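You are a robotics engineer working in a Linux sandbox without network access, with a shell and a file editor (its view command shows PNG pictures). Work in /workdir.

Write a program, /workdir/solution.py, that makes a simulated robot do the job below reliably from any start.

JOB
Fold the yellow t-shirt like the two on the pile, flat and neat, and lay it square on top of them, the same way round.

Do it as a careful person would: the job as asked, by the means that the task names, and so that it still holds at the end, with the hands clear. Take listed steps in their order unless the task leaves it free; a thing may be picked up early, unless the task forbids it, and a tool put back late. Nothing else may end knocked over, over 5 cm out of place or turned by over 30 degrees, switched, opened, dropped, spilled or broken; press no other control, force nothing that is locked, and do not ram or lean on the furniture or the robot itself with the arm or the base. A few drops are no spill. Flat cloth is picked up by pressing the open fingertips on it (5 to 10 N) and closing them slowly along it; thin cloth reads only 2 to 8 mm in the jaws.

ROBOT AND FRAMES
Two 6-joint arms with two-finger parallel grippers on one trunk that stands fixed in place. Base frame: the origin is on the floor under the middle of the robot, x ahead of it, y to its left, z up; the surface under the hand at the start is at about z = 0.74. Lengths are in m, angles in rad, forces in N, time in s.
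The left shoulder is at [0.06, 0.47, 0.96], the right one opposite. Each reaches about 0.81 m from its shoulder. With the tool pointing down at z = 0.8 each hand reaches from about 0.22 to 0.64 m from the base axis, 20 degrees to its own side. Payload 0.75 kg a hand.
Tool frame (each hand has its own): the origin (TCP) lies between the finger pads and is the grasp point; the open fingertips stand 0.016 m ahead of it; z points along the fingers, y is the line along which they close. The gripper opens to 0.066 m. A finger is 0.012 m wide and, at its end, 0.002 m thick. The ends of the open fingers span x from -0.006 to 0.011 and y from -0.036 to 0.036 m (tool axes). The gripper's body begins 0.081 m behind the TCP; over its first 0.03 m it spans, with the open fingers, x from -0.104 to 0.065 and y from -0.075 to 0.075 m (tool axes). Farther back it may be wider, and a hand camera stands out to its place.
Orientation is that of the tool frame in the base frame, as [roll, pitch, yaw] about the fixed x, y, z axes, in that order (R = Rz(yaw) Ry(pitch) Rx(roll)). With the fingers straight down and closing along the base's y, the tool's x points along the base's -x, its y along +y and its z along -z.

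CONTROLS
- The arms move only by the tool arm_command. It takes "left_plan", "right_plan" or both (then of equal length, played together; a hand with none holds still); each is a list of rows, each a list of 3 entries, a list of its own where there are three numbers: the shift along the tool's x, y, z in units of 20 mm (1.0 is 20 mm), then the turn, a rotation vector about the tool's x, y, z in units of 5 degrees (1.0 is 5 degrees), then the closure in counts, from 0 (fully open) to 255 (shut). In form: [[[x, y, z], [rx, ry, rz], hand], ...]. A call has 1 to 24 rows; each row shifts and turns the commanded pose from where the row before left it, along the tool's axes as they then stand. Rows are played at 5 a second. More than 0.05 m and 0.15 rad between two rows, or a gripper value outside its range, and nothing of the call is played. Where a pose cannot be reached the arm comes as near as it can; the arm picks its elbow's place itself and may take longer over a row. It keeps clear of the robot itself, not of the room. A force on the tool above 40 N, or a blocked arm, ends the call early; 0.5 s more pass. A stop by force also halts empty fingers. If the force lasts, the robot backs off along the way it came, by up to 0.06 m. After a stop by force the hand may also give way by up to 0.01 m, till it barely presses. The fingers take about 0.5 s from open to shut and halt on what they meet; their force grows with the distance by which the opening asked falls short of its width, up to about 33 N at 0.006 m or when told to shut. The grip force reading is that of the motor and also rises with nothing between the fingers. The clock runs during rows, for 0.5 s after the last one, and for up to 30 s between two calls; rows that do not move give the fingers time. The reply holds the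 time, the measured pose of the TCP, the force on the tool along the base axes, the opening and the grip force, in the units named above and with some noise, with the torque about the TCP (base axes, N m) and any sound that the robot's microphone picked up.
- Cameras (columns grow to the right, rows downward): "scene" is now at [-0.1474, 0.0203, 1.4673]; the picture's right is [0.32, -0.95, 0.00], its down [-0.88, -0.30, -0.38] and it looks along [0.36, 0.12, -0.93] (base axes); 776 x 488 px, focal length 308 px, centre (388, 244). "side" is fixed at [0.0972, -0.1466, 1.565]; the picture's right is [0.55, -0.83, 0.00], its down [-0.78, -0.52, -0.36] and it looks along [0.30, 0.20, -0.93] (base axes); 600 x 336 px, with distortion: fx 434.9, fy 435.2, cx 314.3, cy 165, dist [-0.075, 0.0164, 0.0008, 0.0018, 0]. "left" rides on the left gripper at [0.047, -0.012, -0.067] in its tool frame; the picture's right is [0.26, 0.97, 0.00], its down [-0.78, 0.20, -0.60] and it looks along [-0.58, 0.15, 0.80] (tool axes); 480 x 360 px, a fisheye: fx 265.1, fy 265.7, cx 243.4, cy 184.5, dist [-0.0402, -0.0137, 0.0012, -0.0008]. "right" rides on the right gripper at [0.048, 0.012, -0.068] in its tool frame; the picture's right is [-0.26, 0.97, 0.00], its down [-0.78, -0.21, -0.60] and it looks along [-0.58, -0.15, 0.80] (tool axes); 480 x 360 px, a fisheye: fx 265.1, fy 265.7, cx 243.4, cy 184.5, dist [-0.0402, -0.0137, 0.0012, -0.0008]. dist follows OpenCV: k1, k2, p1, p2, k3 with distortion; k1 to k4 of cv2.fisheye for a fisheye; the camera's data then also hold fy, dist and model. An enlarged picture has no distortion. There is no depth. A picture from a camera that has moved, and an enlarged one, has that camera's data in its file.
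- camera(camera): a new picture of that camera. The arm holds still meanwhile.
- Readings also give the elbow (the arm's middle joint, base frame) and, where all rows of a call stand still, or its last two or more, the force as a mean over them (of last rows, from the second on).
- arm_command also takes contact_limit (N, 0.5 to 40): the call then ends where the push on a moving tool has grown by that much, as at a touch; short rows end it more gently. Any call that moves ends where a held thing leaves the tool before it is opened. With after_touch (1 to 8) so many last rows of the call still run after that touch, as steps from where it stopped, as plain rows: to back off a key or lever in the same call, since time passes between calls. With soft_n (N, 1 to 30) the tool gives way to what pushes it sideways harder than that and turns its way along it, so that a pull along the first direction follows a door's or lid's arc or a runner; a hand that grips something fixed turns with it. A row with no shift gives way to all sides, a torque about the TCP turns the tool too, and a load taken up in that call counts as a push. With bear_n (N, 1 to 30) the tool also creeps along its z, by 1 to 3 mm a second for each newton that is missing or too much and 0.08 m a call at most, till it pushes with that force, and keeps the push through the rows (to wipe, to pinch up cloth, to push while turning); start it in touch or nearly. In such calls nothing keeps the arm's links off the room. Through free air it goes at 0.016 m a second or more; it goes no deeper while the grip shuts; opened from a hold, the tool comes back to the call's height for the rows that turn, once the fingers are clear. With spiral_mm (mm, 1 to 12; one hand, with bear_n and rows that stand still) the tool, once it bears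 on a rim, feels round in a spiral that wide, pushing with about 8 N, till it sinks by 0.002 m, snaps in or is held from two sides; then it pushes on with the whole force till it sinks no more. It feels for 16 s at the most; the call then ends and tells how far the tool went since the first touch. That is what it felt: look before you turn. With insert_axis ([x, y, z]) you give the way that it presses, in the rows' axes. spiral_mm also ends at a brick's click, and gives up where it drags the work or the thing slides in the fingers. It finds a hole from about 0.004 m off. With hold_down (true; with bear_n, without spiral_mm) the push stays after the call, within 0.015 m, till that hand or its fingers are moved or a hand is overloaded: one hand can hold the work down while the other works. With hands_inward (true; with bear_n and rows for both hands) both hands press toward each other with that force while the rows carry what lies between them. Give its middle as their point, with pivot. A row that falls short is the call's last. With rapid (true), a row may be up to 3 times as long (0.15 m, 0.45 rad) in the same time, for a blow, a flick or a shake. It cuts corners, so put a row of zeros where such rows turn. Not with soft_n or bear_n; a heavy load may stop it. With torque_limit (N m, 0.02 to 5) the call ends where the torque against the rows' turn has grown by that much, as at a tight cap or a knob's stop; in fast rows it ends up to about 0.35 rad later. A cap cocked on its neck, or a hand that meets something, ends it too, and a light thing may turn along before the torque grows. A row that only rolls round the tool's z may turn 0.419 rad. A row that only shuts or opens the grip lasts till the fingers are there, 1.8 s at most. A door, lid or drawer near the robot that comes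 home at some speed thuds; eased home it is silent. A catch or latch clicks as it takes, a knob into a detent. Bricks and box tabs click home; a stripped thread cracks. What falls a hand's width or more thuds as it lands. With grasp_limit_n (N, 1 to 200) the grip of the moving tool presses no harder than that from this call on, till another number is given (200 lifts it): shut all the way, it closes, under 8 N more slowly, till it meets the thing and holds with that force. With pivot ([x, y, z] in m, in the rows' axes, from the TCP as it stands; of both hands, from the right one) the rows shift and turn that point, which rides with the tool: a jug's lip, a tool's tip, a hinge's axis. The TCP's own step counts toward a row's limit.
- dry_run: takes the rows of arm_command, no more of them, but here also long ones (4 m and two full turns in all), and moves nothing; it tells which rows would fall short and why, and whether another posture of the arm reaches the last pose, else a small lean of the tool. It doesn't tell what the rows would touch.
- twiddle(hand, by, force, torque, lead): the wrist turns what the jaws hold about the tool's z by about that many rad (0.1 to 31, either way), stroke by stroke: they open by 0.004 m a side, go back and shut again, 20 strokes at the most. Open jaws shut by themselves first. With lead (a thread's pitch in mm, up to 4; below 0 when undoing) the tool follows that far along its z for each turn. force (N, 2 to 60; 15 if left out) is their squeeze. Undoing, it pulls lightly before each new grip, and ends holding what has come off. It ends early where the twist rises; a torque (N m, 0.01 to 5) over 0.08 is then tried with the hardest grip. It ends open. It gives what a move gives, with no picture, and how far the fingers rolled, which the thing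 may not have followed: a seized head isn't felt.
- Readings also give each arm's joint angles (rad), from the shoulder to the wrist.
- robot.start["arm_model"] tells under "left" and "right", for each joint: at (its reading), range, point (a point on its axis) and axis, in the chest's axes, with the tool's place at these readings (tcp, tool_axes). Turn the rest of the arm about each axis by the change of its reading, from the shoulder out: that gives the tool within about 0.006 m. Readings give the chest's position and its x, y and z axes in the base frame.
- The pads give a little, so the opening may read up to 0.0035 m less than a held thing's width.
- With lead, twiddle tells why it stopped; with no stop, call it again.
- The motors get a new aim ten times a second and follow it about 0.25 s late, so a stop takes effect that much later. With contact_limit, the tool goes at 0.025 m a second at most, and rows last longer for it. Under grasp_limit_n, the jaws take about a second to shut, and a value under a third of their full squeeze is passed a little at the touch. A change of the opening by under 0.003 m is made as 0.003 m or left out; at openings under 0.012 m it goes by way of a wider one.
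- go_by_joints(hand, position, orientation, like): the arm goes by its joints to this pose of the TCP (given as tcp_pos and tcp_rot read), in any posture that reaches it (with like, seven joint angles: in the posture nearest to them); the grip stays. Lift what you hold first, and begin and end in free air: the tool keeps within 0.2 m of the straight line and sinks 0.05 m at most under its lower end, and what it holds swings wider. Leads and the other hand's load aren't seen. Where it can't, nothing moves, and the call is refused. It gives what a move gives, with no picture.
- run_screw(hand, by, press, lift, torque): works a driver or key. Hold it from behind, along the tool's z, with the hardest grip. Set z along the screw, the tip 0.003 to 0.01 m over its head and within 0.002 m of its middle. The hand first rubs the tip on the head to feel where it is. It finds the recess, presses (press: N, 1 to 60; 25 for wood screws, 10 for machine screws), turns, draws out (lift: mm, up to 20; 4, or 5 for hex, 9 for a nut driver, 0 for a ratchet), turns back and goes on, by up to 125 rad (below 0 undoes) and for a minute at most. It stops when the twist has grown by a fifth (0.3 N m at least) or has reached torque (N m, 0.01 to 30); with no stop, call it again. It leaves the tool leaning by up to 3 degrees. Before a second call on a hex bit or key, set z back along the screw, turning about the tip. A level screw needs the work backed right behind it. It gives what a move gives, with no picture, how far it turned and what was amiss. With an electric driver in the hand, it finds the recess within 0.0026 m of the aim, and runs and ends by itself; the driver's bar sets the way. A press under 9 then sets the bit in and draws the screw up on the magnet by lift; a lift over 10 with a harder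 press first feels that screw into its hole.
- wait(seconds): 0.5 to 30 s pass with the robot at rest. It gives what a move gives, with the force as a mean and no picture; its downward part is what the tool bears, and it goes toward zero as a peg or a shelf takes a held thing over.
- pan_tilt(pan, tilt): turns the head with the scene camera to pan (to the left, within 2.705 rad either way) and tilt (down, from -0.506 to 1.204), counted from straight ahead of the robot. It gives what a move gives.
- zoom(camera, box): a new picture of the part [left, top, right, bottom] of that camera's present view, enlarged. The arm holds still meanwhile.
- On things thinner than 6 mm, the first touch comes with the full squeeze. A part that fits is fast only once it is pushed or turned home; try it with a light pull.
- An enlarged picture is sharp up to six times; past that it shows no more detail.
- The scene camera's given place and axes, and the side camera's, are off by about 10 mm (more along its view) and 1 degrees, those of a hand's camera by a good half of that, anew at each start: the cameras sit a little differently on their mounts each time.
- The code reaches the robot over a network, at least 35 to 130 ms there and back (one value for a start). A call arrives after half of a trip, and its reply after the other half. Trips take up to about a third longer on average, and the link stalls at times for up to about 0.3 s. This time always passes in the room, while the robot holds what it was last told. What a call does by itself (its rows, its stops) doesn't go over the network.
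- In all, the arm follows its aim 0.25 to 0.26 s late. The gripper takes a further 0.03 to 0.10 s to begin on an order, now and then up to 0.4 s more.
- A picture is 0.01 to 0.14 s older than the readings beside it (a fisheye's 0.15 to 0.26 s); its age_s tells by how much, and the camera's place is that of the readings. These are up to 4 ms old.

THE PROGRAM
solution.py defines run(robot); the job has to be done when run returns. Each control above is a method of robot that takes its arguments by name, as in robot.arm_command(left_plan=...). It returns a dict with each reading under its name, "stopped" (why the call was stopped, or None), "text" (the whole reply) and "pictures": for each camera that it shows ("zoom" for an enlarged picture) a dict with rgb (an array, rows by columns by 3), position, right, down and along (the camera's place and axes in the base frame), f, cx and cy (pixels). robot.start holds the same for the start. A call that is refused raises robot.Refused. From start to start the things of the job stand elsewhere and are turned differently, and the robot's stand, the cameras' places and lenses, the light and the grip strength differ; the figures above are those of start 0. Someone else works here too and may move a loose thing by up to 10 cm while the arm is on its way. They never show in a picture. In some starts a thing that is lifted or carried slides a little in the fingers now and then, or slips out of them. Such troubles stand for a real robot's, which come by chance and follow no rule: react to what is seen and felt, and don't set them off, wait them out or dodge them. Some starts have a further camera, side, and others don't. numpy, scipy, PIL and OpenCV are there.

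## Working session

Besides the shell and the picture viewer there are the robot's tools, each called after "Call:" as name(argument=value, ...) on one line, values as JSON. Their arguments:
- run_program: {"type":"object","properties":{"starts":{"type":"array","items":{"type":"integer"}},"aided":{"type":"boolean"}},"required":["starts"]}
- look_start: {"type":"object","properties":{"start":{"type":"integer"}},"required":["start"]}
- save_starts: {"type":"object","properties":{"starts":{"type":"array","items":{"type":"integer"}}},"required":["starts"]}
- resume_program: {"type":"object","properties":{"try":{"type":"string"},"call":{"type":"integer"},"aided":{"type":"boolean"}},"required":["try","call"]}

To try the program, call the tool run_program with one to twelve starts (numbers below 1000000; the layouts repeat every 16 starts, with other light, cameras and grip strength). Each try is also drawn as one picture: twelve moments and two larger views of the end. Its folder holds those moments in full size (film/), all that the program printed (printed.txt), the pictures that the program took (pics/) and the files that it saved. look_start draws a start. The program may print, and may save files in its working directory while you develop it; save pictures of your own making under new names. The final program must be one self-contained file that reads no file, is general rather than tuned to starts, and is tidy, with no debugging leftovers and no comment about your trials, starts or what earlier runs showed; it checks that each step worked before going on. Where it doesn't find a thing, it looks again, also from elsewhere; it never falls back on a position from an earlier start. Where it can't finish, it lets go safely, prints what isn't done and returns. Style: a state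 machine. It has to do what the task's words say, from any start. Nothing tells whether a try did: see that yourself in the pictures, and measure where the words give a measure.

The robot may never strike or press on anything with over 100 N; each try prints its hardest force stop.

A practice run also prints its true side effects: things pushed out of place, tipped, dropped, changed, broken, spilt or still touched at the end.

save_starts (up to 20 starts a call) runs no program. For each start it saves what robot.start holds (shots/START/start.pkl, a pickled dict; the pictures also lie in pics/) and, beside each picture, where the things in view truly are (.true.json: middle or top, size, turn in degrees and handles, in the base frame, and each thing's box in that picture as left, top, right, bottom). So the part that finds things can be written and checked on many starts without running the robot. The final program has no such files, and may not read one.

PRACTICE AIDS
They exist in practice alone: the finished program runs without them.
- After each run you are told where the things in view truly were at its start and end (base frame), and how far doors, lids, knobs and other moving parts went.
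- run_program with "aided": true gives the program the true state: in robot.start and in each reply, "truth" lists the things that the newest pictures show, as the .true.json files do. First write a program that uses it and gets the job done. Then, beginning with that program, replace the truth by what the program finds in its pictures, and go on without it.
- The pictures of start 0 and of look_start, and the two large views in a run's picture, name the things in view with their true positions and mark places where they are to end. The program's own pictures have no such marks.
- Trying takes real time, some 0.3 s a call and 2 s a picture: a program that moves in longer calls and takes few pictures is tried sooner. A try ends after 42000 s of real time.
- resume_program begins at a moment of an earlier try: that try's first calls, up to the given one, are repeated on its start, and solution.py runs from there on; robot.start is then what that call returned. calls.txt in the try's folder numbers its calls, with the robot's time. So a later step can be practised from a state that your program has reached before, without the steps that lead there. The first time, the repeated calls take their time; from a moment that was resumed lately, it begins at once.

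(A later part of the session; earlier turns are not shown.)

```bash
cd /workdir; cat dev/src/c_scene.py dev/src/d_shirt.py
```

```text
# ---------------------------------------------------------------- what lies on the table

def colour_logs(rgb, blur=0.8):
    return np.log(cv2.GaussianBlur(rgb.astype(np.float32), (0, 0), blur) + 8).transpose(2, 0, 1)


def disc(radius):
    return cv2.getStructuringElement(cv2.MORPH_ELLIPSE, (2 * int(radius) + 1,) * 2)


def largest_contour(mask):
    contours = cv2.findContours(mask.astype(np.uint8), cv2.RETR_EXTERNAL, cv2.CHAIN_APPROX_NONE)[0]
    return max(contours, key=cv2.contourArea)[:, 0] if contours else np.zeros((0, 2), np.int32)


def area_of(outline):
    return cv2.contourArea(outline.astype(np.float32)) if len(outline) > 2 else 0.0


def find_table(plan):
    """The table top as a convex polygon: the largest bright region without an edge in it."""
    _, green, blue = colour_logs(plan.rgb)
    shade = green + blue
    smooth = np.hypot(cv2.Sobel(shade, -1, 1, 0), cv2.Sobel(shade, -1, 0, 1)) < 0.7
    smooth &= (blue_mask(plan) == 0) & (green > np.percentile(green, 85) - 0.7)
    smooth = cv2.morphologyEx(smooth.astype(np.uint8), cv2.MORPH_OPEN, disc(3))
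    labels, count = ndimage.label(smooth & (plan.xy[..., 0] > DECK_X))
    if not count:
        return None
    light = ndimage.sum(np.exp(2 * green), labels, np.arange(1, count + 1))
    top = (labels == light.argmax() + 1) & (green > np.median(green[labels == light.argmax() + 1]) - 0.45)
    top = cv2.dilate(cv2.morphologyEx(top.astype(np.uint8), cv2.MORPH_OPEN, disc(3)), disc(2))
    hull = cv2.approxPolyDP(cv2.convexHull(largest_contour(top)), 1.0, True)[:, 0]
    table = plan.world(hull)
    return table if area_of(table) > 0.2 else None


def yellow_mask(plan):
    """What is yellower than the table around it, which itself turns yellowish in strong light."""
    red, green, blue = colour_logs(plan.rgb)
    yellow = 2 * green - red - blue
    small = cv2.resize(yellow, None, fx=plan.cell / 0.008, fy=plan.cell / 0.008, interpolation=cv2.INTER_AREA)
    bare = (small < 0.33) & (small > -0.02)
    for _ in range(3):
        weight = cv2.GaussianBlur(bare.astype(np.float32), (0, 0), 5)
        level = cv2.GaussianBlur(small * bare, (0, 0), 5) / (weight + 1e-3)
        bare &= small < level + 0.1
    excess = yellow - cv2.resize(level, yellow.shape[::-1])
    margin = np.where(plan.rgb[..., 1] > 248, 0.17, 0.27)
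    return cv2.morphologyEx((excess > margin).astype(np.uint8), cv2.MORPH_OPEN, disc(1))


def blue_mask(plan):
    red, _, blue = colour_logs(plan.rgb)
    return cv2.morphologyEx((blue - red > 0.12).astype(np.uint8), cv2.MORPH_OPEN, disc(1))


def resampled(outline, step=0.003):
    """A closed outline with evenly spaced points, running counter-clockwise."""
    if cv2.contourArea(outline.astype(np.float32), oriented=True) < 0:
        outline = outline[::-1]
    closed = ndimage.gaussian_filter1d(outline, 1.0, axis=0, mode="wrap")
    closed = np.vstack([closed, closed[:1]])
    run = np.r_[0, np.cumsum(np.linalg.norm(np.diff(closed, axis=0), axis=1))]
    marks = np.arange(0, run[-1], step)
    return np.stack([np.interp(marks, run, column) for column in closed.T], 1)


def outward_normals(outline, span=3):
    tangent = np.roll(outline, -span, axis=0) - np.roll(outline, span, axis=0)
    return np.stack([tangent[:, 1], -tangent[:, 0]], 1) / (np.linalg.norm(tangent, axis=1)[:, None] + 1e-9)


def true_outline(plan, outline, thickness):
    """A thick thing's outline without what its rounded edge hides behind it in a slanted view."""
    normals = outward_normals(outline, 5)
    slant = ((outline - plan.view.position[:2]) * normals).sum(1) / (plan.view.position[2] - TABLE_Z)
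    return outline - normals * (thickness / 2 * (np.hypot(1, slant) - 1))[:, None]


def extent_of(outline, frame):
    """The lowest and the highest (u, v) of an outline, without its small bumps."""
    return np.percentile(frame.local(outline), [6, 94], axis=0)


class Box:
    """The rectangle that a folded garment fills; its frame lies in the middle."""

    def __init__(self, outline, along):
        turns = angle_of(along) + np.radians(np.arange(-45, 45, 0.5))
        normals = outward_normals(outline, 6)
        bearings = np.arctan2(normals[:, 1], normals[:, 0])
        votes = np.exp(-(wrap(bearings - turns[:, None], np.pi / 2) / 0.15) ** 2).sum(1)
        frame = Frame(outline.mean(0), heading(turns[votes.argmax()]))
        low, high = extent_of(outline, frame)
        self.frame = Frame(frame.world((low + high) / 2), frame.v)
        self.size = high - low
        self.outline = outline

    def corners(self, margin=0.0):
        return self.frame.world(np.array([[-1, -1], [1, -1], [1, 1], [-1, 1]]) * (self.size / 2 + margin))


def find_pile(view, centre, half, cell):
    """The top shirt of the pile; its collar is at the end with cut corners and a seam on top."""
    plan = Plan(view, centre, half, cell, 0.75 * PILE_HEIGHT)
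    outline = plan.world(largest_contour(blue_mask(plan)))
    if not 0.022 < area_of(outline) < 0.055:
        return None
    outline = true_outline(plan, resampled(outline), PILE_HEIGHT / 2)
    box = Box(outline, [1, 0])
    green = colour_logs(plan.rgb, 0.0015 / cell)[1]
    seams = np.abs(cv2.Laplacian(green, -1))
    inner = plan.fill(box.corners(-0.02))
    gaps = cKDTree(outline).query(box.corners())[0]
    gaps = gaps + np.roll(gaps, -1)
    ends = (box.corners() + np.roll(box.corners(), -1, axis=0)) / 2
    lines = np.array([seams[inner & (np.linalg.norm(plan.xy - end, axis=-1) < 0.055)].mean() for end in ends])
    log("   pile ends", 1000 * gaps, lines / lines.mean())  #D
    return Box(outline, box.frame.origin - ends[(gaps * lines).argmax()])
# ---------------------------------------------------------------- the shirt

# Its pattern, in a Frame whose origin lies between the collar's tips.
HALF_WIDTH, LENGTH, ARMPIT = 0.145, 0.385, 0.16
COLLAR_TIP = 0.047
SHOULDER_END = np.array([0.115, 0.04])
SLEEVE_END = np.array([0.2, 0.13])
UPPER_HALF = np.array([[0.0, 0.004], [COLLAR_TIP, -0.002], [0.06, 0.011], [0.14, 0.048], [0.22, 0.097], [0.182, 0.166]])
SLEEVE_AXIS = 0.5
CREASE, HALF_LENGTH = 0.078, 0.195              # where the long creases start at the shoulders, and the cross fold
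HEM_GRIP = 0.127
PRINT_OFFSET = -0.004                           # the u of the print's middle
SIDES = (1, -1)

Match = namedtuple("Match", "frame score")


def pattern_of(halves):
    """Points along the outline with their outward normals, from each side's lines of corners.

    The lines are given as for the side with positive u, and run from the collar toward the hem.
    """
    points, normals = [], []
    for side, lines in halves.items():
        for line in lines:
            for start, end in zip(line, line[1:]):
                way = np.subtract(end, start)
                count = max(round(np.linalg.norm(way) / 0.008), 1)
                points += [(start + way * (i + 0.5) / count) * [side, 1] for i in range(count)]
                normals += [-left_of(unit(way)) * [side, 1]] * count
    return np.array(points), np.array(normals)


HEM_PATTERN = pattern_of({side: [[(HALF_WIDTH, LENGTH - 0.12), (HALF_WIDTH, LENGTH), (0.0, LENGTH)]] for side in SIDES})
UPPER_PATTERN = pattern_of({side: [UPPER_HALF] for side in SIDES})


def find_print(plan, outline):
    """The blue of the print on the shirt's chest: blue patches that lie within the yellow outline's hull."""
    hull = plan.fill(cv2.convexHull(outline.astype(np.float32))[:, 0])
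    inner = cv2.erode(hull.astype(np.uint8), disc(0.006 / plan.cell))
    labels, count = ndimage.label(blue_mask(plan))
    shares = ndimage.mean(inner, labels, np.arange(1, count + 1)) if count else []
    return np.isin(labels, np.flatnonzero(np.asarray(shares) > 0.5) + 1).astype(np.uint8)


def from_line(values):
    """How far evenly spaced values lie from the straight line that most of them follow."""
    slope, offset = siegelslopes(values)
    return values - offset - slope * np.arange(len(values))


class Shirt:
    """The yellow shirt as one picture shows it."""

    def __init__(self, plan):
        self.plan = plan
        yellow = yellow_mask(plan)
        outline = plan.world(largest_contour(yellow))
        if area_of(outline) < 0.005:
            raise NotFound("the yellow shirt is not in view")
        motif = find_print(plan, outline)
        self.shows_print = motif.sum() * plan.cell ** 2 > 1e-4
        self.print_centre = plan.xy[motif > 0].mean(0) if self.shows_print else np.zeros(2)
        near = cv2.dilate(motif, disc(0.02 / plan.cell))
        outline = plan.world(largest_contour(
            yellow | near & cv2.morphologyEx(yellow | motif, cv2.MORPH_CLOSE, disc(0.02 / plan.cell))))
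        self.area = area_of(outline)
        self.mask = plan.fill(outline)
        self.outline = resampled(outline)
        self.centre = plan.xy[self.mask].mean(0)
        self.distance = plan.cell * (ndimage.distance_transform_edt(~self.mask)
                                     - ndimage.distance_transform_edt(self.mask))

    def _fit(self, pattern, poses, slack):
        """For each pose of a pattern, the share of its points that lie on an edge facing their way."""
        v = np.stack([np.cos(poses[:, 2]), np.sin(poses[:, 2])], -1)[:, None]
        u = v[..., ::-1] * [-1, 1]
        points = poses[:, None, :2] + pattern[0][:, :1] * u + pattern[0][:, 1:] * v
        normals = pattern[1][:, :1] * u + pattern[1][:, 1:] * v
        outer, inner = (self.plan.read(self.distance, points + normals * step) for step in (0.003, -0.003))
        misfit = np.hypot((outer + inner) / 2, 2 * np.minimum(outer - inner - 0.003, 0))
        return np.exp(-(misfit / slack) ** 2).mean(1)

    def match(self, pattern):
        """The frame in which a pattern fits the outline best."""
        middle = pattern[0].mean(0)
        pattern = (pattern[0] - middle, pattern[1])
        normals = outward_normals(self.outline, 8)[::2]
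        poses = []
        for point, normal in zip(pattern[0][::3], pattern[1][::3]):
            angles = np.arctan2(normals[:, 1], normals[:, 0]) - angle_of(normal[::-1])
            v = heading(angles).T
            poses.append(np.column_stack([self.outline[::2] - point[0] * v[:, ::-1] * [-1, 1] - point[1] * v, angles]))
        poses = np.vstack(poses)
        steps = np.stack(np.meshgrid(*[np.arange(-2, 3)] * 3), -1).reshape(-1, 3)
        matches = []
        for pose in poses[np.argsort(-self._fit(pattern, poses, 0.012))[:12]]:
            for size in (0.004, 0.002, 0.0007):
                tried = pose + steps * [size, size, 8 * size]
                shares = self._fit(pattern, tried, 0.008)
                pose = tried[shares.argmax()]
            frame = Frame(pose[:2], heading(pose[2]))
            matches.append(Match(Frame(frame.world(-middle), frame.v), shares.max()))
        return max(matches, key=lambda match: match.score)

    def collar(self, axis):
        """The frame between the collar's two tips, near the top of another frame's axis, and how far they stand out."""
        points = axis.local(self.outline)
        bulge = ((self.outline - (np.roll(self.outline, 6, 0) + np.roll(self.outline, -6, 0)) / 2)
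                 * outward_normals(self.outline, 6)).sum(1)
        near = np.flatnonzero((points[:, 1] < points[np.abs(points[:, 0]) < 0.07, 1].min() + 0.03) & (np.abs(points[:, 0]) < 0.1))
        first, second = (a.ravel() for a in np.meshgrid(near, near))
        apart, middle = points[second] - points[first], (points[first] + points[second]) / 2
        fits = (np.abs(apart[:, 0] - 2 * COLLAR_TIP) < 0.017) & (np.abs(apart[:, 1]) < 0.022) & (np.abs(middle[:, 0]) < 0.04)
        scores = fits * np.sqrt(np.maximum(bulge[first], 0) * np.maximum(bulge[second], 0))
        return Match(Frame(axis.world(middle[scores.argmax()]), axis.v), scores.max())

    def side_edge(self, frame, side, low, high):
        """How far out the outline lies on one side, at stations along the shirt."""
        u, v = frame.local(self.outline).T
        return np.array([np.max(side * u[np.abs(v - station) < 0.005], initial=-1.0)
                         for station in np.arange(low, high + 1e-6, 0.01)])

    def end_edge(self, frame, end, u):
        """Where the outline crosses the line u, at the collar's end (-1) or the hem's (1)."""
        across, v = frame.local(self.outline).T
        return end * np.max(end * v[np.abs(across - u) < 0.003], initial=-1.0)

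    def far_ends(self):
        """The two points of a heap that lie farthest apart, the nearer first, each with the way it sticks out.

        On the side away from the camera the outline is that of raised cloth, which truly lies nearer.
        """
        camera = self.plan.view.position
        slant = (self.outline - camera[:2]) / (camera[2] - TABLE_Z)
        facing = (outward_normals(self.outline, 8) * slant).sum(1) / np.linalg.norm(slant, axis=1)
        points = self.outline - slant * (0.028 * np.maximum(facing, 0) ** 1.5)[:, None]
        gaps = np.linalg.norm(points[:, None] - points, axis=-1)
        ends = sorted(np.unravel_index(gaps.argmax(), gaps.shape), key=lambda i: points[i, 0])
        return [(points[i], self.way_out(self.outline[i])) for i in ends]

    def way_out(self, end):
        """The way in which the cloth sticks out at a point of its outline."""
        cloth = self.plan.xy[self.mask]
        return unit(end - cloth[np.linalg.norm(cloth - end, axis=1) < 0.04].mean(0))

    def sleeve_end(self, frame, side):
        """The middle of what lies farthest out along one sleeve."""
        points = frame.local(self.outline)
        extent = points @ [side * np.cos(SLEEVE_AXIS), np.sin(SLEEVE_AXIS)] - (points[:, 1] > ARMPIT + 0.05)
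        return self.tip_by(extent - 3 * np.maximum(HALF_WIDTH + 0.01 - side * points[:, 0], 0))

    def tip_by(self, extent):
        """The middle of the piece of the outline whose points have the greatest extent."""
        near = np.linalg.norm(self.outline - self.outline[extent.argmax()], axis=1) < 0.07
        return self.outline[near & (extent > extent.max() - 0.008)].mean(0)

    def sleeve_ends(self):
        """The ends of both sleeves, by the pattern of the shirt's top or as two narrow parts that stick out; or none."""
        frame, score = self.match(UPPER_PATTERN)
        log(f"   upper {score:.2f}")  #D
        if score > 0.53 and self.area > 0.05:
            return [self.sleeve_end(frame, side) for side in SIDES]
        extent = self.plan.read(self.plan.cell * ndimage.distance_transform_edt(self.distance > -0.048), self.outline)
        other = extent * (np.linalg.norm(self.outline - self.tip_by(extent), axis=1) > 0.2)
        return [self.tip_by(extent), self.tip_by(other)] if other.max() > 0.09 and self.area > 0.04 else []

    def has_moved(self, plan):
        """Whether a newer picture, with the hands in it, shows yellow cloth where there was none."""
        lit = plan.rgb[..., 1] > 0.45 * np.median(self.plan.rgb[self.mask, 1])
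        seen = plan.xy[(yellow_mask(plan) > 0) & lit]
        return (self.plan.read(self.distance, seen) > 0.008).sum() * plan.cell ** 2 > 0.0006
```

```bash
cd /workdir; cat dev/src/e_plan.py; sed -n 1,230p dev/src/f_machine.py
```

```text
# ---------------------------------------------------------------- planning

# The hands' way as (v, height) when they lay the shirt open: its body goes down away from the robot,
# then they draw back, which turns the collar out from under it.
LAY_OPEN = [(-0.3, 0.31), (-0.23, 0.25), (0.05, 0.125), (0.03, 0.085), (-0.035, 0.02)]
# Their way as (u, height) when they hold a crease: out to the other crease, and back over what is laid.
TUCK = [(0.06, 0.33), (0.055, 0.3), (-0.094, 0.165), (-0.064, 0.125), (0.015, 0.05), (0.045, 0.032), (0.063, 0.02)]
TUCK_TURN = 4                                   # the first waypoint after the other crease has formed
TUCK_EXTRA = np.array([0.005, 0.0])             # how much more cloth lies between the creases at the collar and the hem
# Their way as (v, height) over the pile's middle when they hold the strip by its fold.
STACK = [(-0.115, 0.228), (-0.115, 0.193), (-0.113, 0.168), (-0.088, 0.145), (0.042, 0.05), (0.067, 0.028)]
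STACK_TOUCH = 2                                 # the first waypoint at which the shirt touches the pile
RIDGE = 0.072                                   # the v of the ridge that these grips leave
CREASE_SPAN, CREASE_MIDDLE = 0.325, 0.208       # distance and middle (v) of the two grips on a crease
CREASE_SLACK, FOLD_SLACK = 0.5, 0.3

# The fingers come down width apart along across, with their middle lead beyond the point meet on
# which they shut. The hand may turn by slack from that; roll lowers the finger on the across side.
# Where they then hold less than least, they try again one step farther into the cloth.
Grip = namedtuple("Grip", "meet across width lead slack roll step least", defaults=(ANY_CLOTH,))
Posture = namedtuple("Posture", "cost place rot")


def edge_grip(edge, out, depth):
    """One finger stays on the cloth while the other sweeps the edge up against it."""
    width = depth + 0.018
    return Grip(edge - out * depth, out, width, width / 2, 0.9, 0.1, -0.005 * out)


def end_grip(end, out, depth):
    """The fingers come down on both sides of something that sticks out."""
    return Grip(end - out * depth, left_of(out), 0.03 + depth, 0.006, 0.9, 0.0, -0.007 * out)


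def crease_grip(middle, across, inward):
    """Both fingers come down on the cloth and gather a ridge along the shirt."""
    return Grip(middle, across, 0.042, 0.006, CREASE_SLACK, 0.0, 0.003 * inward)


def fold_grip(middle, along, inward):
    """Both fingers come down on the strip and gather a ridge across it, with the side that is tucked under."""
    return Grip(middle, along, 0.058, 0.006, FOLD_SLACK, 0.0, 0.004 * inward, FOUR_LAYERS)


def postures_for(hand, grip, pile):
    """The postures in which a hand can make a grip, best first."""
    turn, flip, pitch = (a.ravel() for a in np.meshgrid(
        np.linspace(-grip.slack, grip.slack, 9), [-1, 1], np.arange(0.1, STEEPEST_PITCH + 0.01, 0.1)))
    across = angle_of(grip.across) + turn
    yaw = across + flip * np.pi / 2
    rot = Rotation.from_euler("ZYX", np.column_stack([yaw, np.pi - pitch, -flip * grip.roll]))
    place = grip.meet + grip.lead * heading(across).T
    tip = np.column_stack([place, np.full(len(place), TABLE_Z + grip.width / 2 * np.sin(grip.roll))])
    margin = np.minimum(reach_margin(hand, tip, rot), reach_margin(hand, at(grip.meet, 0.0), rot))
    fingers = [[0, side * grip.width / 2, z] for side in SIDES for z in (0, -0.02)]
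    hull = tip[:, None] + np.vstack([HAND_HULL, fingers]) @ rot.as_matrix().transpose(0, 2, 1)
    in_pile = np.minimum(depth_in(pile.corners(0.012), hull), TABLE_Z + PILE_HEIGHT + 0.008 - hull[..., 2])
    away = np.abs(wrap(yaw - azimuth(hand, grip.meet)))
    cost = (turn / grip.slack) ** 2 + 2 * (pitch - 0.3) ** 2 + 0.3 * away + 40 * np.maximum(0.02 - margin, 0)
    cost += 150 * np.maximum(in_pile.max(1), 0)
    clear = (depth_in_deck(hull) < 0) & (hull[:, :len(HAND_HULL), 2].min(1) > TABLE_Z + 0.008)
    usable = np.flatnonzero((margin > 0.002) & clear & (away < 1.6))
    return [Posture(cost[i], place[i], rot[int(i)]) for i in usable[np.argsort(cost[usable])]]


def cost_of(postures):
    return sum(posture.cost for posture in postures)


def choose_postures(grips, pile):
    """The best postures for a grip by each hand that keep the arms apart; none where there are none."""
    options = [postures_for(hand, grip, pile) for hand, grip in grips.items()]
    for room, choice in itertools.product((0.064, 0.055), sorted(itertools.product(*options), key=cost_of)):
        poses = {hand: (at(posture.place, 0.0), posture.rot) for hand, posture in zip(grips, choice)}
        if len(poses) == 1 or hands_gap(*poses.values()) > 0.012 and forearms_gap(poses) > room:
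            return dict(zip(grips, choice))
    return {}


def sides_for(along):
    """For each hand, the side of a frame with this direction that lies toward it."""
    return dict(zip(HANDS, SIDES if along[0] > 0 else SIDES[::-1]))


class Spots:
    """Ways in which a frame could lie on the table, to be rated together."""

    def __init__(self, table, pile, origins, turns):
        self.table, self.pile, self.origin = table, pile, np.atleast_2d(origins)
        self.v = heading(np.atleast_1d(turns)).T
        self.sides = sides_for(self.v.mean(0))
        self.pile_shift = np.zeros(2)
        self.cost = 0.06 * np.abs(wrap(np.atleast_1d(turns), np.pi))

    @classmethod
    def everywhere(cls, table, pile, direction):
        turns = direction + np.radians(np.arange(-50, 51, 5))
        x, y, turn = (a.ravel() for a in np.meshgrid(np.arange(0.2, 0.75, 0.01), np.arange(-0.3, 0.4, 0.01), turns))
        return cls(table, pile, np.column_stack([x, y]), turn)

    def world(self, u, v):
        return self.origin + u * self.v[:, ::-1] * [-1, 1] + v * self.v

    def want(self, margin, enough, weight=1.0):
        """A margin costs a little under enough, and much under zero."""
        self.cost += weight * (np.maximum(enough - margin, 0) + 10 * np.maximum(-margin, 0))

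    def on_table(self, u, v, inside=0.0, weight=1.0):
        self.want(depth_in(self.table, self.world(u, v)) - inside, 0.02, weight)

    def off_pile(self, points):
        corners = self.pile.corners(0.015)
        corners = cv2.convexHull(np.float32(np.vstack([corners, corners + self.pile_shift])))[:, 0]
        self.want(-np.max([depth_in(corners, self.world(u, v)) for u, v in points], 0), 0.02, 2.0)

    def before_deck(self, u, v, room):
        self.want(self.world(u, v)[:, 0] - DECK_X - room, 0.02)

    def in_reach(self, hands, points, weight=1.0):
        """One of the hands is to reach all the points, each given as (u, v, height)."""
        margins = [[best_margin(hand, self.world(u, v), height) for u, v, height in points] for hand in hands]
        self.want(np.min(margins, 1).max(0) - 0.005, 0.04, weight)

    def pinch_margin(self, hand, u, v, turns, slack):
        """The reach to spare for a pinch in which the fingers point within slack of one of these turns from v."""
        way = self.world(u, v) - SHOULDER[hand][:2]
        margins = []
        for turn, pitch in itertools.product(turns, (0.5, STEEPEST_PITCH)):
            yaw = angle_of(self.v.T) + turn
            yaw += np.clip(wrap(angle_of(way.T) - yaw), -slack, slack)
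            wrist = way + WRIST[2] * np.sin(pitch) * heading(yaw).T
            height = TABLE_Z - WRIST[2] * np.cos(pitch) - SHOULDER[hand][2]
            margins.append(wrist_range(height) - np.linalg.norm(wrist, axis=1))
        return np.max(margins, 0) - 0.005

    def best(self):
        index = self.cost.argmin()
        return Frame(self.origin[index], self.v[index])


def laying_margin(frame):
    """The reach that the hands have to spare when they lay the shirt on a pile with this frame."""
    return min(best_margin(hand, frame.world([side * 0.06, v]), PILE_HEIGHT + height) - 0.004
               for hand, side in sides_for(frame.v).items() for v, height in STACK)


def fetching_shift(table, pile):
    """The shortest slide along the pile's cross axis that brings it well within the reach of both hands."""
    if laying_margin(pile.frame) > 0.004:
        return np.zeros(2)
    for enough, way in itertools.product((0.03, 0.01), sorted(np.arange(-0.3, 0.3, 0.005), key=abs)):
        shift = way * pile.frame.u
        on_table = depth_in(table, pile.corners() + shift).min() > -0.02
        if on_table and laying_margin(Frame(pile.frame.origin + shift, pile.frame.v)) > enough:
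            return shift
    raise StepFailed("the pile cannot be brought within the reach of both hands")


def strip_spot(table, pile, side, collar_hand, hem_hand):
    """Where the shirt is to lie with its sides tucked under, its collar away from the robot."""
    spots = Spots.everywhere(table, pile, np.pi)
    spots.pile_shift = fetching_shift(table, pile)
    for edge in SIDES:
        spots.on_table(edge * (CREASE + 0.02), 0.0, 0.005)
        spots.on_table(edge * CREASE, LENGTH, -0.01)
        spots.off_pile([(edge * (CREASE + 0.04), v) for v in np.linspace(0.0, LENGTH, 8)])
        spots.before_deck(edge * CREASE, LENGTH, 0.065)
    for hand, end in ((collar_hand, -1), (hem_hand, 1)):
        v = CREASE_MIDDLE + end * (CREASE_SPAN / 2 + 0.015)
        spots.in_reach([hand], [(side * u, v, height) for u, height in TUCK])
    for hand, edge in spots.sides.items():
        spots.want(spots.pinch_margin(hand, edge * 0.06, HALF_LENGTH, [-edge * np.pi / 2], FOLD_SLACK), 0.03)
        spots.off_pile([(edge * (CREASE + 0.06), HALF_LENGTH)])
    return spots.best(), spots.cost.min()


def hem_spot(table, pile):
    """Where the shirt is to lie, its collar away from the robot, when it is laid down from its hem."""
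    spots = Spots.everywhere(table, pile, np.pi)
    for hand, side in spots.sides.items():
        spots.on_table(side * SHOULDER_END[0], SHOULDER_END[1], 0.01)
        spots.on_table(side * HALF_WIDTH, LENGTH, 0.015)
        spots.off_pile([(side * SLEEVE_END[0], SLEEVE_END[1])]
                       + [(side * u, v) for u in (0.05, HALF_WIDTH) for v in np.linspace(0.05, LENGTH, 7)])
        spots.before_deck(side * CREASE, 0.0, 0.06)
        spots.before_deck(side * HALF_WIDTH, LENGTH, 0.07)
        spots.in_reach([hand], [(side * HEM_GRIP, 0.0, 0.39), (side * HEM_GRIP, LENGTH - 0.025, 0.015)])
    return spots.best()


def opening_spot(table, pile, span):
    """Where two hands, span apart, are to end when they lay the shirt away from the robot.

    From there they are to reach the crease on the pile's side, the nearer hand at the hem.
    """
    spots = Spots.everywhere(table, pile, 0.0)
    pile_side = np.sign(pile.frame.origin[1])
    spots.cost += np.abs(spots.origin - [0.53, -0.1 * pile_side]) @ [0.3, 0.1]
    for hand, side in spots.sides.items():
        spots.on_table(side * span / 2, 0.0, 0.01)
        spots.on_table(side * HALF_WIDTH, -0.24, 0.0, 0.3)
        spots.off_pile([(side * (span / 2 + 0.04), 0.0)]
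                       + [(side * u, v) for u in (0.05, HALF_WIDTH) for v in np.linspace(-0.26, 0.03, 6)])
        spots.before_deck(side * HALF_WIDTH, -0.29, 0.02)
        spots.in_reach([hand], [(side * span / 2, 0.0, 0.02), (side * span / 2, -0.31, 0.3)])
    for hand, side in spots.sides.items():
        v = -0.17 if side == pile_side else 0.07
        spots.want(spots.pinch_margin(hand, pile_side * CREASE, v, [0.0], CREASE_SLACK) - 0.01, 0.03, 0.7)
    return spots.best()
# ---------------------------------------------------------------- the job

PARKED = {"left": Waypoint(at([0.24, 0.5], 0.27), tool_rotation(-0.7, 0.3)),
          "right": Waypoint(at([0.24, -0.5], 0.27), tool_rotation(0.7, 0.3))}
HEAD_POSES = ((0.0, 0.85), (0.0, 1.0), (-0.25, 0.9), (0.25, 0.9))
PRESS = 0.011                                   # how far under the table a pinching hand aims
SLEEVE_SPAN = 0.39
STRIP_WIDTHS = (0.14, 0.187)                    # between which a good strip's width lies
# How far the hands pitch inward for a strip's width: that keeps its tucked sides from swinging out.
TOE_IN = ((0.147, 0.17), (0.15, 0.6))
SIZE_TOLERANCE, STICKING_TOLERANCE = 0.025, 0.015
MOST_FAILURES, MOST_OPENINGS, MOST_TUCKS, MOST_PUSHES = 8, 8, 2, 3


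def letting_go(tip, way, sweep=0.025, opening=0.022):
    """Waypoints that open the fingers a little, stroke the pinched edge flat along way, and rise."""
    return [Waypoint(tip + np.r_[way * sweep * share, rise], None, opening)
            for share, rise in ((0.15, 0.0), (0.45, 0.0), (0.8, 0.0), (1.0, 0.01), (1.0, 0.04), (1.0, 0.08))]


class Folder:
    """The state machine: each state is a method that returns the next one."""

    def __init__(self, robot):
        self.robot = robot
        self.arms = Arms(robot)
        self.head_poses = itertools.cycle(HEAD_POSES)
        self.overview = self.correction = self.table = None
        self.pile = self.home = None            # the pile, and where it stood before it was slid
        self.shirt = self.frame = self.collar = self.width = None
        self.spot = self.span = self.side = self.rots = None    # how the hands lay what they hold
        self.lookout = self.assess              # the state that looks again after a failure
        self.failures = self.openings = self.tucks = self.pushes = 0
        self.stacked, self.undone = False, "the shirt is not folded"

    # ------------------------------------------------------------ looking

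    def zoom(self, corners):
        """An enlarged picture that holds these points."""
        view = View(self.overview, self.correction)
        pixels = view.pixel(corners)
        limit = np.array(view.rgb.shape[1::-1]) - 1
        box = np.r_[np.clip(pixels.min(0), 0, limit - 20), np.clip(pixels.max(0), 20, limit)]
        picture = self.robot.zoom(camera="scene", box=[int(edge) for edge in box])["pictures"]["zoom"]
        return View(picture, self.correction)

    def zoom_on(self, centre, half, height=0.0):
        return self.zoom([at(centre + half * np.array([i, j]), height) for i in (-1, 1) for j in (-1, 1)])

    def zoom_on_table(self):
        return self.zoom([at([x, y], 0.0) for x, y in ((0.35, 0.66), (0.35, -0.66), (0.12, 0.0), (1.0, 0.0))])

    def park(self, hands=HANDS, opening=0.032):
        routes = {}
        for hand in hands:
            tip = self.arms.aim[hand].tip
            routes[hand] = [Waypoint(at(tip, max(tip[2] - TABLE_Z, 0.1))), PARKED[hand]._replace(opening=opening)]
        self.arms.move(routes)

    def pile_in(self, wide):
        rough = find_pile(wide, [0.5, 0.0], 0.65, 0.003)
        return rough and find_pile(self.zoom_on(rough.frame.origin, 0.16, 0.03), rough.frame.origin, 0.17, 0.00125)

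    def see_pile(self, wide):
        pile = self.pile_in(wide)
        if not pile:
            raise NotFound("the pile is not in view")
        self.pile = pile

    def look(self, height=0.004):
        """Takes the hands out of the way and finds the shirt anew."""
        self.park()
        wide = self.zoom_on_table()
        outline = Shirt(Plan(wide, [0.5, 0.0], 0.65, 0.004, height)).outline
        centre, half = (outline.min(0) + outline.max(0)) / 2, np.ptp(outline, axis=0).max() / 2 + 0.05
        self.shirt = Shirt(Plan(self.zoom_on(centre, half - 0.02, height), centre, half, 0.00125, height))
        show(self)  #D
        return wide

    def see_packet(self):
        """The folded shirt as it lies on the pile."""
        self.look(PILE_HEIGHT + PACKET_HEIGHT / 2)
        return Box(true_outline(self.shirt.plan, self.shirt.outline, PACKET_HEIGHT), self.pile.frame.v)

    def sight_fingertips(self, wide, clearance, x, half):
        """Shows both shut hands to the camera against bare table, near x and half to each side."""
        middles = np.array([[x + dx, y] for dx in np.arange(0, 0.11, 0.02) for y in (0.03, 0.07, -0.02, -0.07, -0.12)])
        tips = np.array([[at(middle + [0, side * half], 0.12) for side in SIDES] for middle in middles])
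        bare = np.minimum(clearance(wide.place(wide.pixel(tips), 0.0)).min(1), 0.06)
        reach = np.min([best_margin(hand, tips[:, i, :2], 0.0) for i, hand in enumerate(HANDS)], 0)
        tips = tips[(bare + np.minimum(reach - 0.02, 0) * 10).argmax()]
        self.arms.move({hand: [Waypoint(tip, tool_rotation(-side * 1.25, 0.6), 0.0)]
                        for hand, side, tip in zip(HANDS, SIDES, tips)})
        view = self.zoom_on(tips.mean(0)[:2], half + 0.1, 0.12)
        pixels = {hand: find_fingertip(view, self.arms.measured(hand)) for hand in HANDS}
        return [(hand, self.arms.measured(hand).tip, view.picture, pixel)
                for hand, pixel in pixels.items() if pixel is not None]

    # ------------------------------------------------------------ handling

    def for_both(self, grips):
        """Two grips, each given to the hand that is better placed for it."""
        choices = [dict(zip(HANDS, order)) for order in (grips, grips[::-1])]
        choices = [c for c in choices if (c["left"].meet - c["right"].meet)[1] > -0.03]
        rated = [(choose_postures(choice, self.pile), choice) for choice in choices]
        rated = [(cost_of(postures.values()), choice) for postures, choice in rated if postures]
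        if not rated:
            raise OutOfReach("the shirt lies out of reach")
        return min(rated, key=lambda item: item[0])[1]

    def pinch(self, grips):
        """Pinches up the cloth, after a last look that it still lies there."""
        chosen = choose_postures(grips, self.pile)
        if not chosen:
            raise OutOfReach("the shirt lies out of reach")
        log("   pinch", *[f"{h} meet {grips[h].meet} place {p.place} cost {p.cost:.2f} fingers {p.rot.apply(UP)} y {p.rot.apply([0, 1, 0])}" for h, p in chosen.items()])  #D
        self.arms.move({hand: [Waypoint(at(place, 0.09), rot, grips[hand].width), Waypoint(at(place, 0.045), rot)]
                        for hand, (_, place, rot) in chosen.items()})
        centre, half = self.shirt.plan.centre, self.shirt.plan.count * self.shirt.plan.cell
        if self.shirt.has_moved(Plan(self.zoom_on(centre, half), centre, half, 0.002, 0.004)):
            raise StepFailed("the shirt was moved")
        drift = {hand: 0.7 * self.arms.lag(hand)[:2] for hand in grips}
        for retry in range(3):
            shifts = {hand: retry * grip.step - drift[hand] for hand, grip in grips.items()
                      if not self.arms.holds(hand, grip.least)}
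            if shifts and retry:
                log("   RETRY", list(shifts))  #D
                self.arms.move({hand: [Waypoint(None, None, grips[hand].width)] for hand in shifts})
            if shifts:
                self.gather({hand: grips[hand]._replace(meet=grips[hand].meet + shift) for hand, shift in shifts.items()},
                            {hand: chosen[hand].place + shift for hand, shift in shifts.items()}, PRESS + 0.002 * retry)
        self.check_hold(grips)

    def gather(self, grips, places, press):
        """Sets the open fingertips down on places and shuts them, more lightly where the force gets too high."""
        self.arms.move({hand: [Waypoint(at(places[hand], grip.width / 2 * np.sin(grip.roll) + rise))
                               for rise in (0.016, 0.005, -0.002)] for hand, grip in grips.items()})
        for share in (1.0, 0.7, 0.3):
            try:
                return self.arms.move({hand: self.shutting(hand, grip.meet, grip.roll, share * press)
                                       for hand, grip in grips.items()})
            except StepFailed:
                continue
        raise StepFailed("the fingers could not be shut")

    def shutting(self, hand, meet, roll, press):
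        """Waypoints that press the fingertips down, shut them along the table toward meet, and rise."""
        start, _, opening = self.arms.aim[hand]
        low = self.arms.height(hand) - press
        sinking = opening / 2 * np.sin(roll) - 0.003
        return ([Waypoint(at(start, low))] * 3
                + [Waypoint(at(start[:2] + (meet - start[:2]) * share, low - sinking * share), None, opening * (1 - share))
                   for share in (0.2, 0.4, 0.6, 0.8, 1.0)]
                + [Waypoint(at(meet, 0.03))])

    def check_hold(self, hands=HANDS):
        for hand in hands:
            if not self.arms.holds(hand):
                raise StepFailed(f"the {hand} hand holds no cloth")

    def lift(self, height, hands=HANDS):
        self.arms.move({hand: [Waypoint(at(self.arms.aim[hand].tip, height))] for hand in hands})

    def let_go(self, ways, **how):
        self.arms.move({hand: letting_go(self.arms.aim[hand].tip, way, **how) for hand, way in ways.items()})

    def carry(self, path, hands=HANDS):
        """The hands, their span apart across the spot's axis, go through (v, height) along it."""
        spot, routes = self.spot, {}
        for (hand, side), own in zip(sides_for(spot.v).items(), SIDES):
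            rot = tool_rotation(angle_of(-side * spot.u) + own * 0.17, 0.35)
            routes[hand] = [Waypoint(at(spot.world([side * self.span / 2, v]), height), rot) for v, height in path]
        self.arms.move({hand: routes[hand] for hand in hands})

    def along_crease(self, path, speed=0.24):
        """The hands at the crease's ends go through (u, height), each given for both or for each of them."""
        routes = {}
        for i, (hand, end) in enumerate(zip(self.rots, (-1, 1))):
            v = CREASE_MIDDLE + end * self.span / 2
            own = [[np.broadcast_to(value, 2)[i] for value in point] for point in path]
            routes[hand] = [Waypoint(at(self.spot.world([self.side * u, v]), height), self.rots[hand]) for u, height in own]
        self.arms.move(routes, speed)
        self.check_hold()

    def hold_fold(self, frame, path, speed=0.24, slope=0.0):
        """The hands at the fold go through (v, height) in a frame; slope is how much too high the left one runs."""
        turn = Rotation.from_rotvec(UP * wrap(angle_of(frame.v) - angle_of(self.frame.v)))
        routes = {}
        for (hand, side), own in zip(sides_for(frame.v).items(), SIDES):
            tips = [at(frame.world([side * self.span / 2, v]), height - own * slope / 2) for v, height in path]
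            routes[hand] = [Waypoint(tip, swung(hand, tip, turn * self.rots[hand])) for tip in tips]
        self.arms.move(routes, speed)

    def push_pile(self, goal):
        """Slides the pile sideways to a goal frame with the open fingertips of the nearer hand, low on its side."""
        frame = self.pile.frame
        side = np.sign(frame.local(goal.origin)[0])
        hand = min(HANDS, key=lambda hand: np.linalg.norm(frame.origin - SHOULDER[hand][:2]))

        def beside(frame, gap, height):
            return at(frame.world([-side * (self.pile.size[0] / 2 + 0.004 + gap), 0.0]), height)

        ahead = azimuth(hand, beside(frame, 0.0, 0.0))
        halfway = tool_rotation(ahead + wrap(angle_of(side * frame.u) - ahead) / 2, 0.5)
        first, last = (tool_rotation(angle_of(side * each.u), 0.5) for each in (frame, goal))
        self.pushes += 1
        self.arms.move({hand: [Waypoint(beside(frame, 0.05, 0.2), halfway, 0.06), Waypoint(beside(frame, 0.05, 0.11), first),
                               Waypoint(beside(frame, 0.05, 0.02))]})
        self.arms.move({hand: [Waypoint(beside(frame, 0.04, 0.007))] + [Waypoint(beside(goal, 0.0, 0.007), last)] * 2}, 0.08)
        self.arms.move({hand: [Waypoint(beside(goal, 0.04, 0.025)), Waypoint(beside(goal, 0.05, 0.11)),
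                               Waypoint(beside(goal, 0.05, 0.2), halfway)]})
        self.pile.frame = goal

    # ------------------------------------------------------------ states: opening the shirt

    def survey(self):
        """Finds the table, then sets the camera right by where it sees the fingertips."""
        pan, tilt = next(self.head_poses)
        self.robot.pan_tilt(pan=pan, tilt=tilt)
        self.park(opening=0.0)
        self.overview = self.robot.camera(camera="scene")["pictures"]["scene"]
        self.correction = np.zeros(6)
        wide = self.zoom_on_table()
        plan = Plan(wide, [0.5, 0.0], 0.65, 0.004, 0.0)
        table = find_table(plan)
        if table is None:
            raise NotFound("the table is not in view")
        room = plan.cell * ndimage.distance_transform_edt(plan.fill(table) & (yellow_mask(plan) + blue_mask(plan) == 0))
        sightings = []
        for x, half in ((0.52, 0.11), (0.36, 0.13), (0.45, 0.09), (0.3, 0.1)):
```

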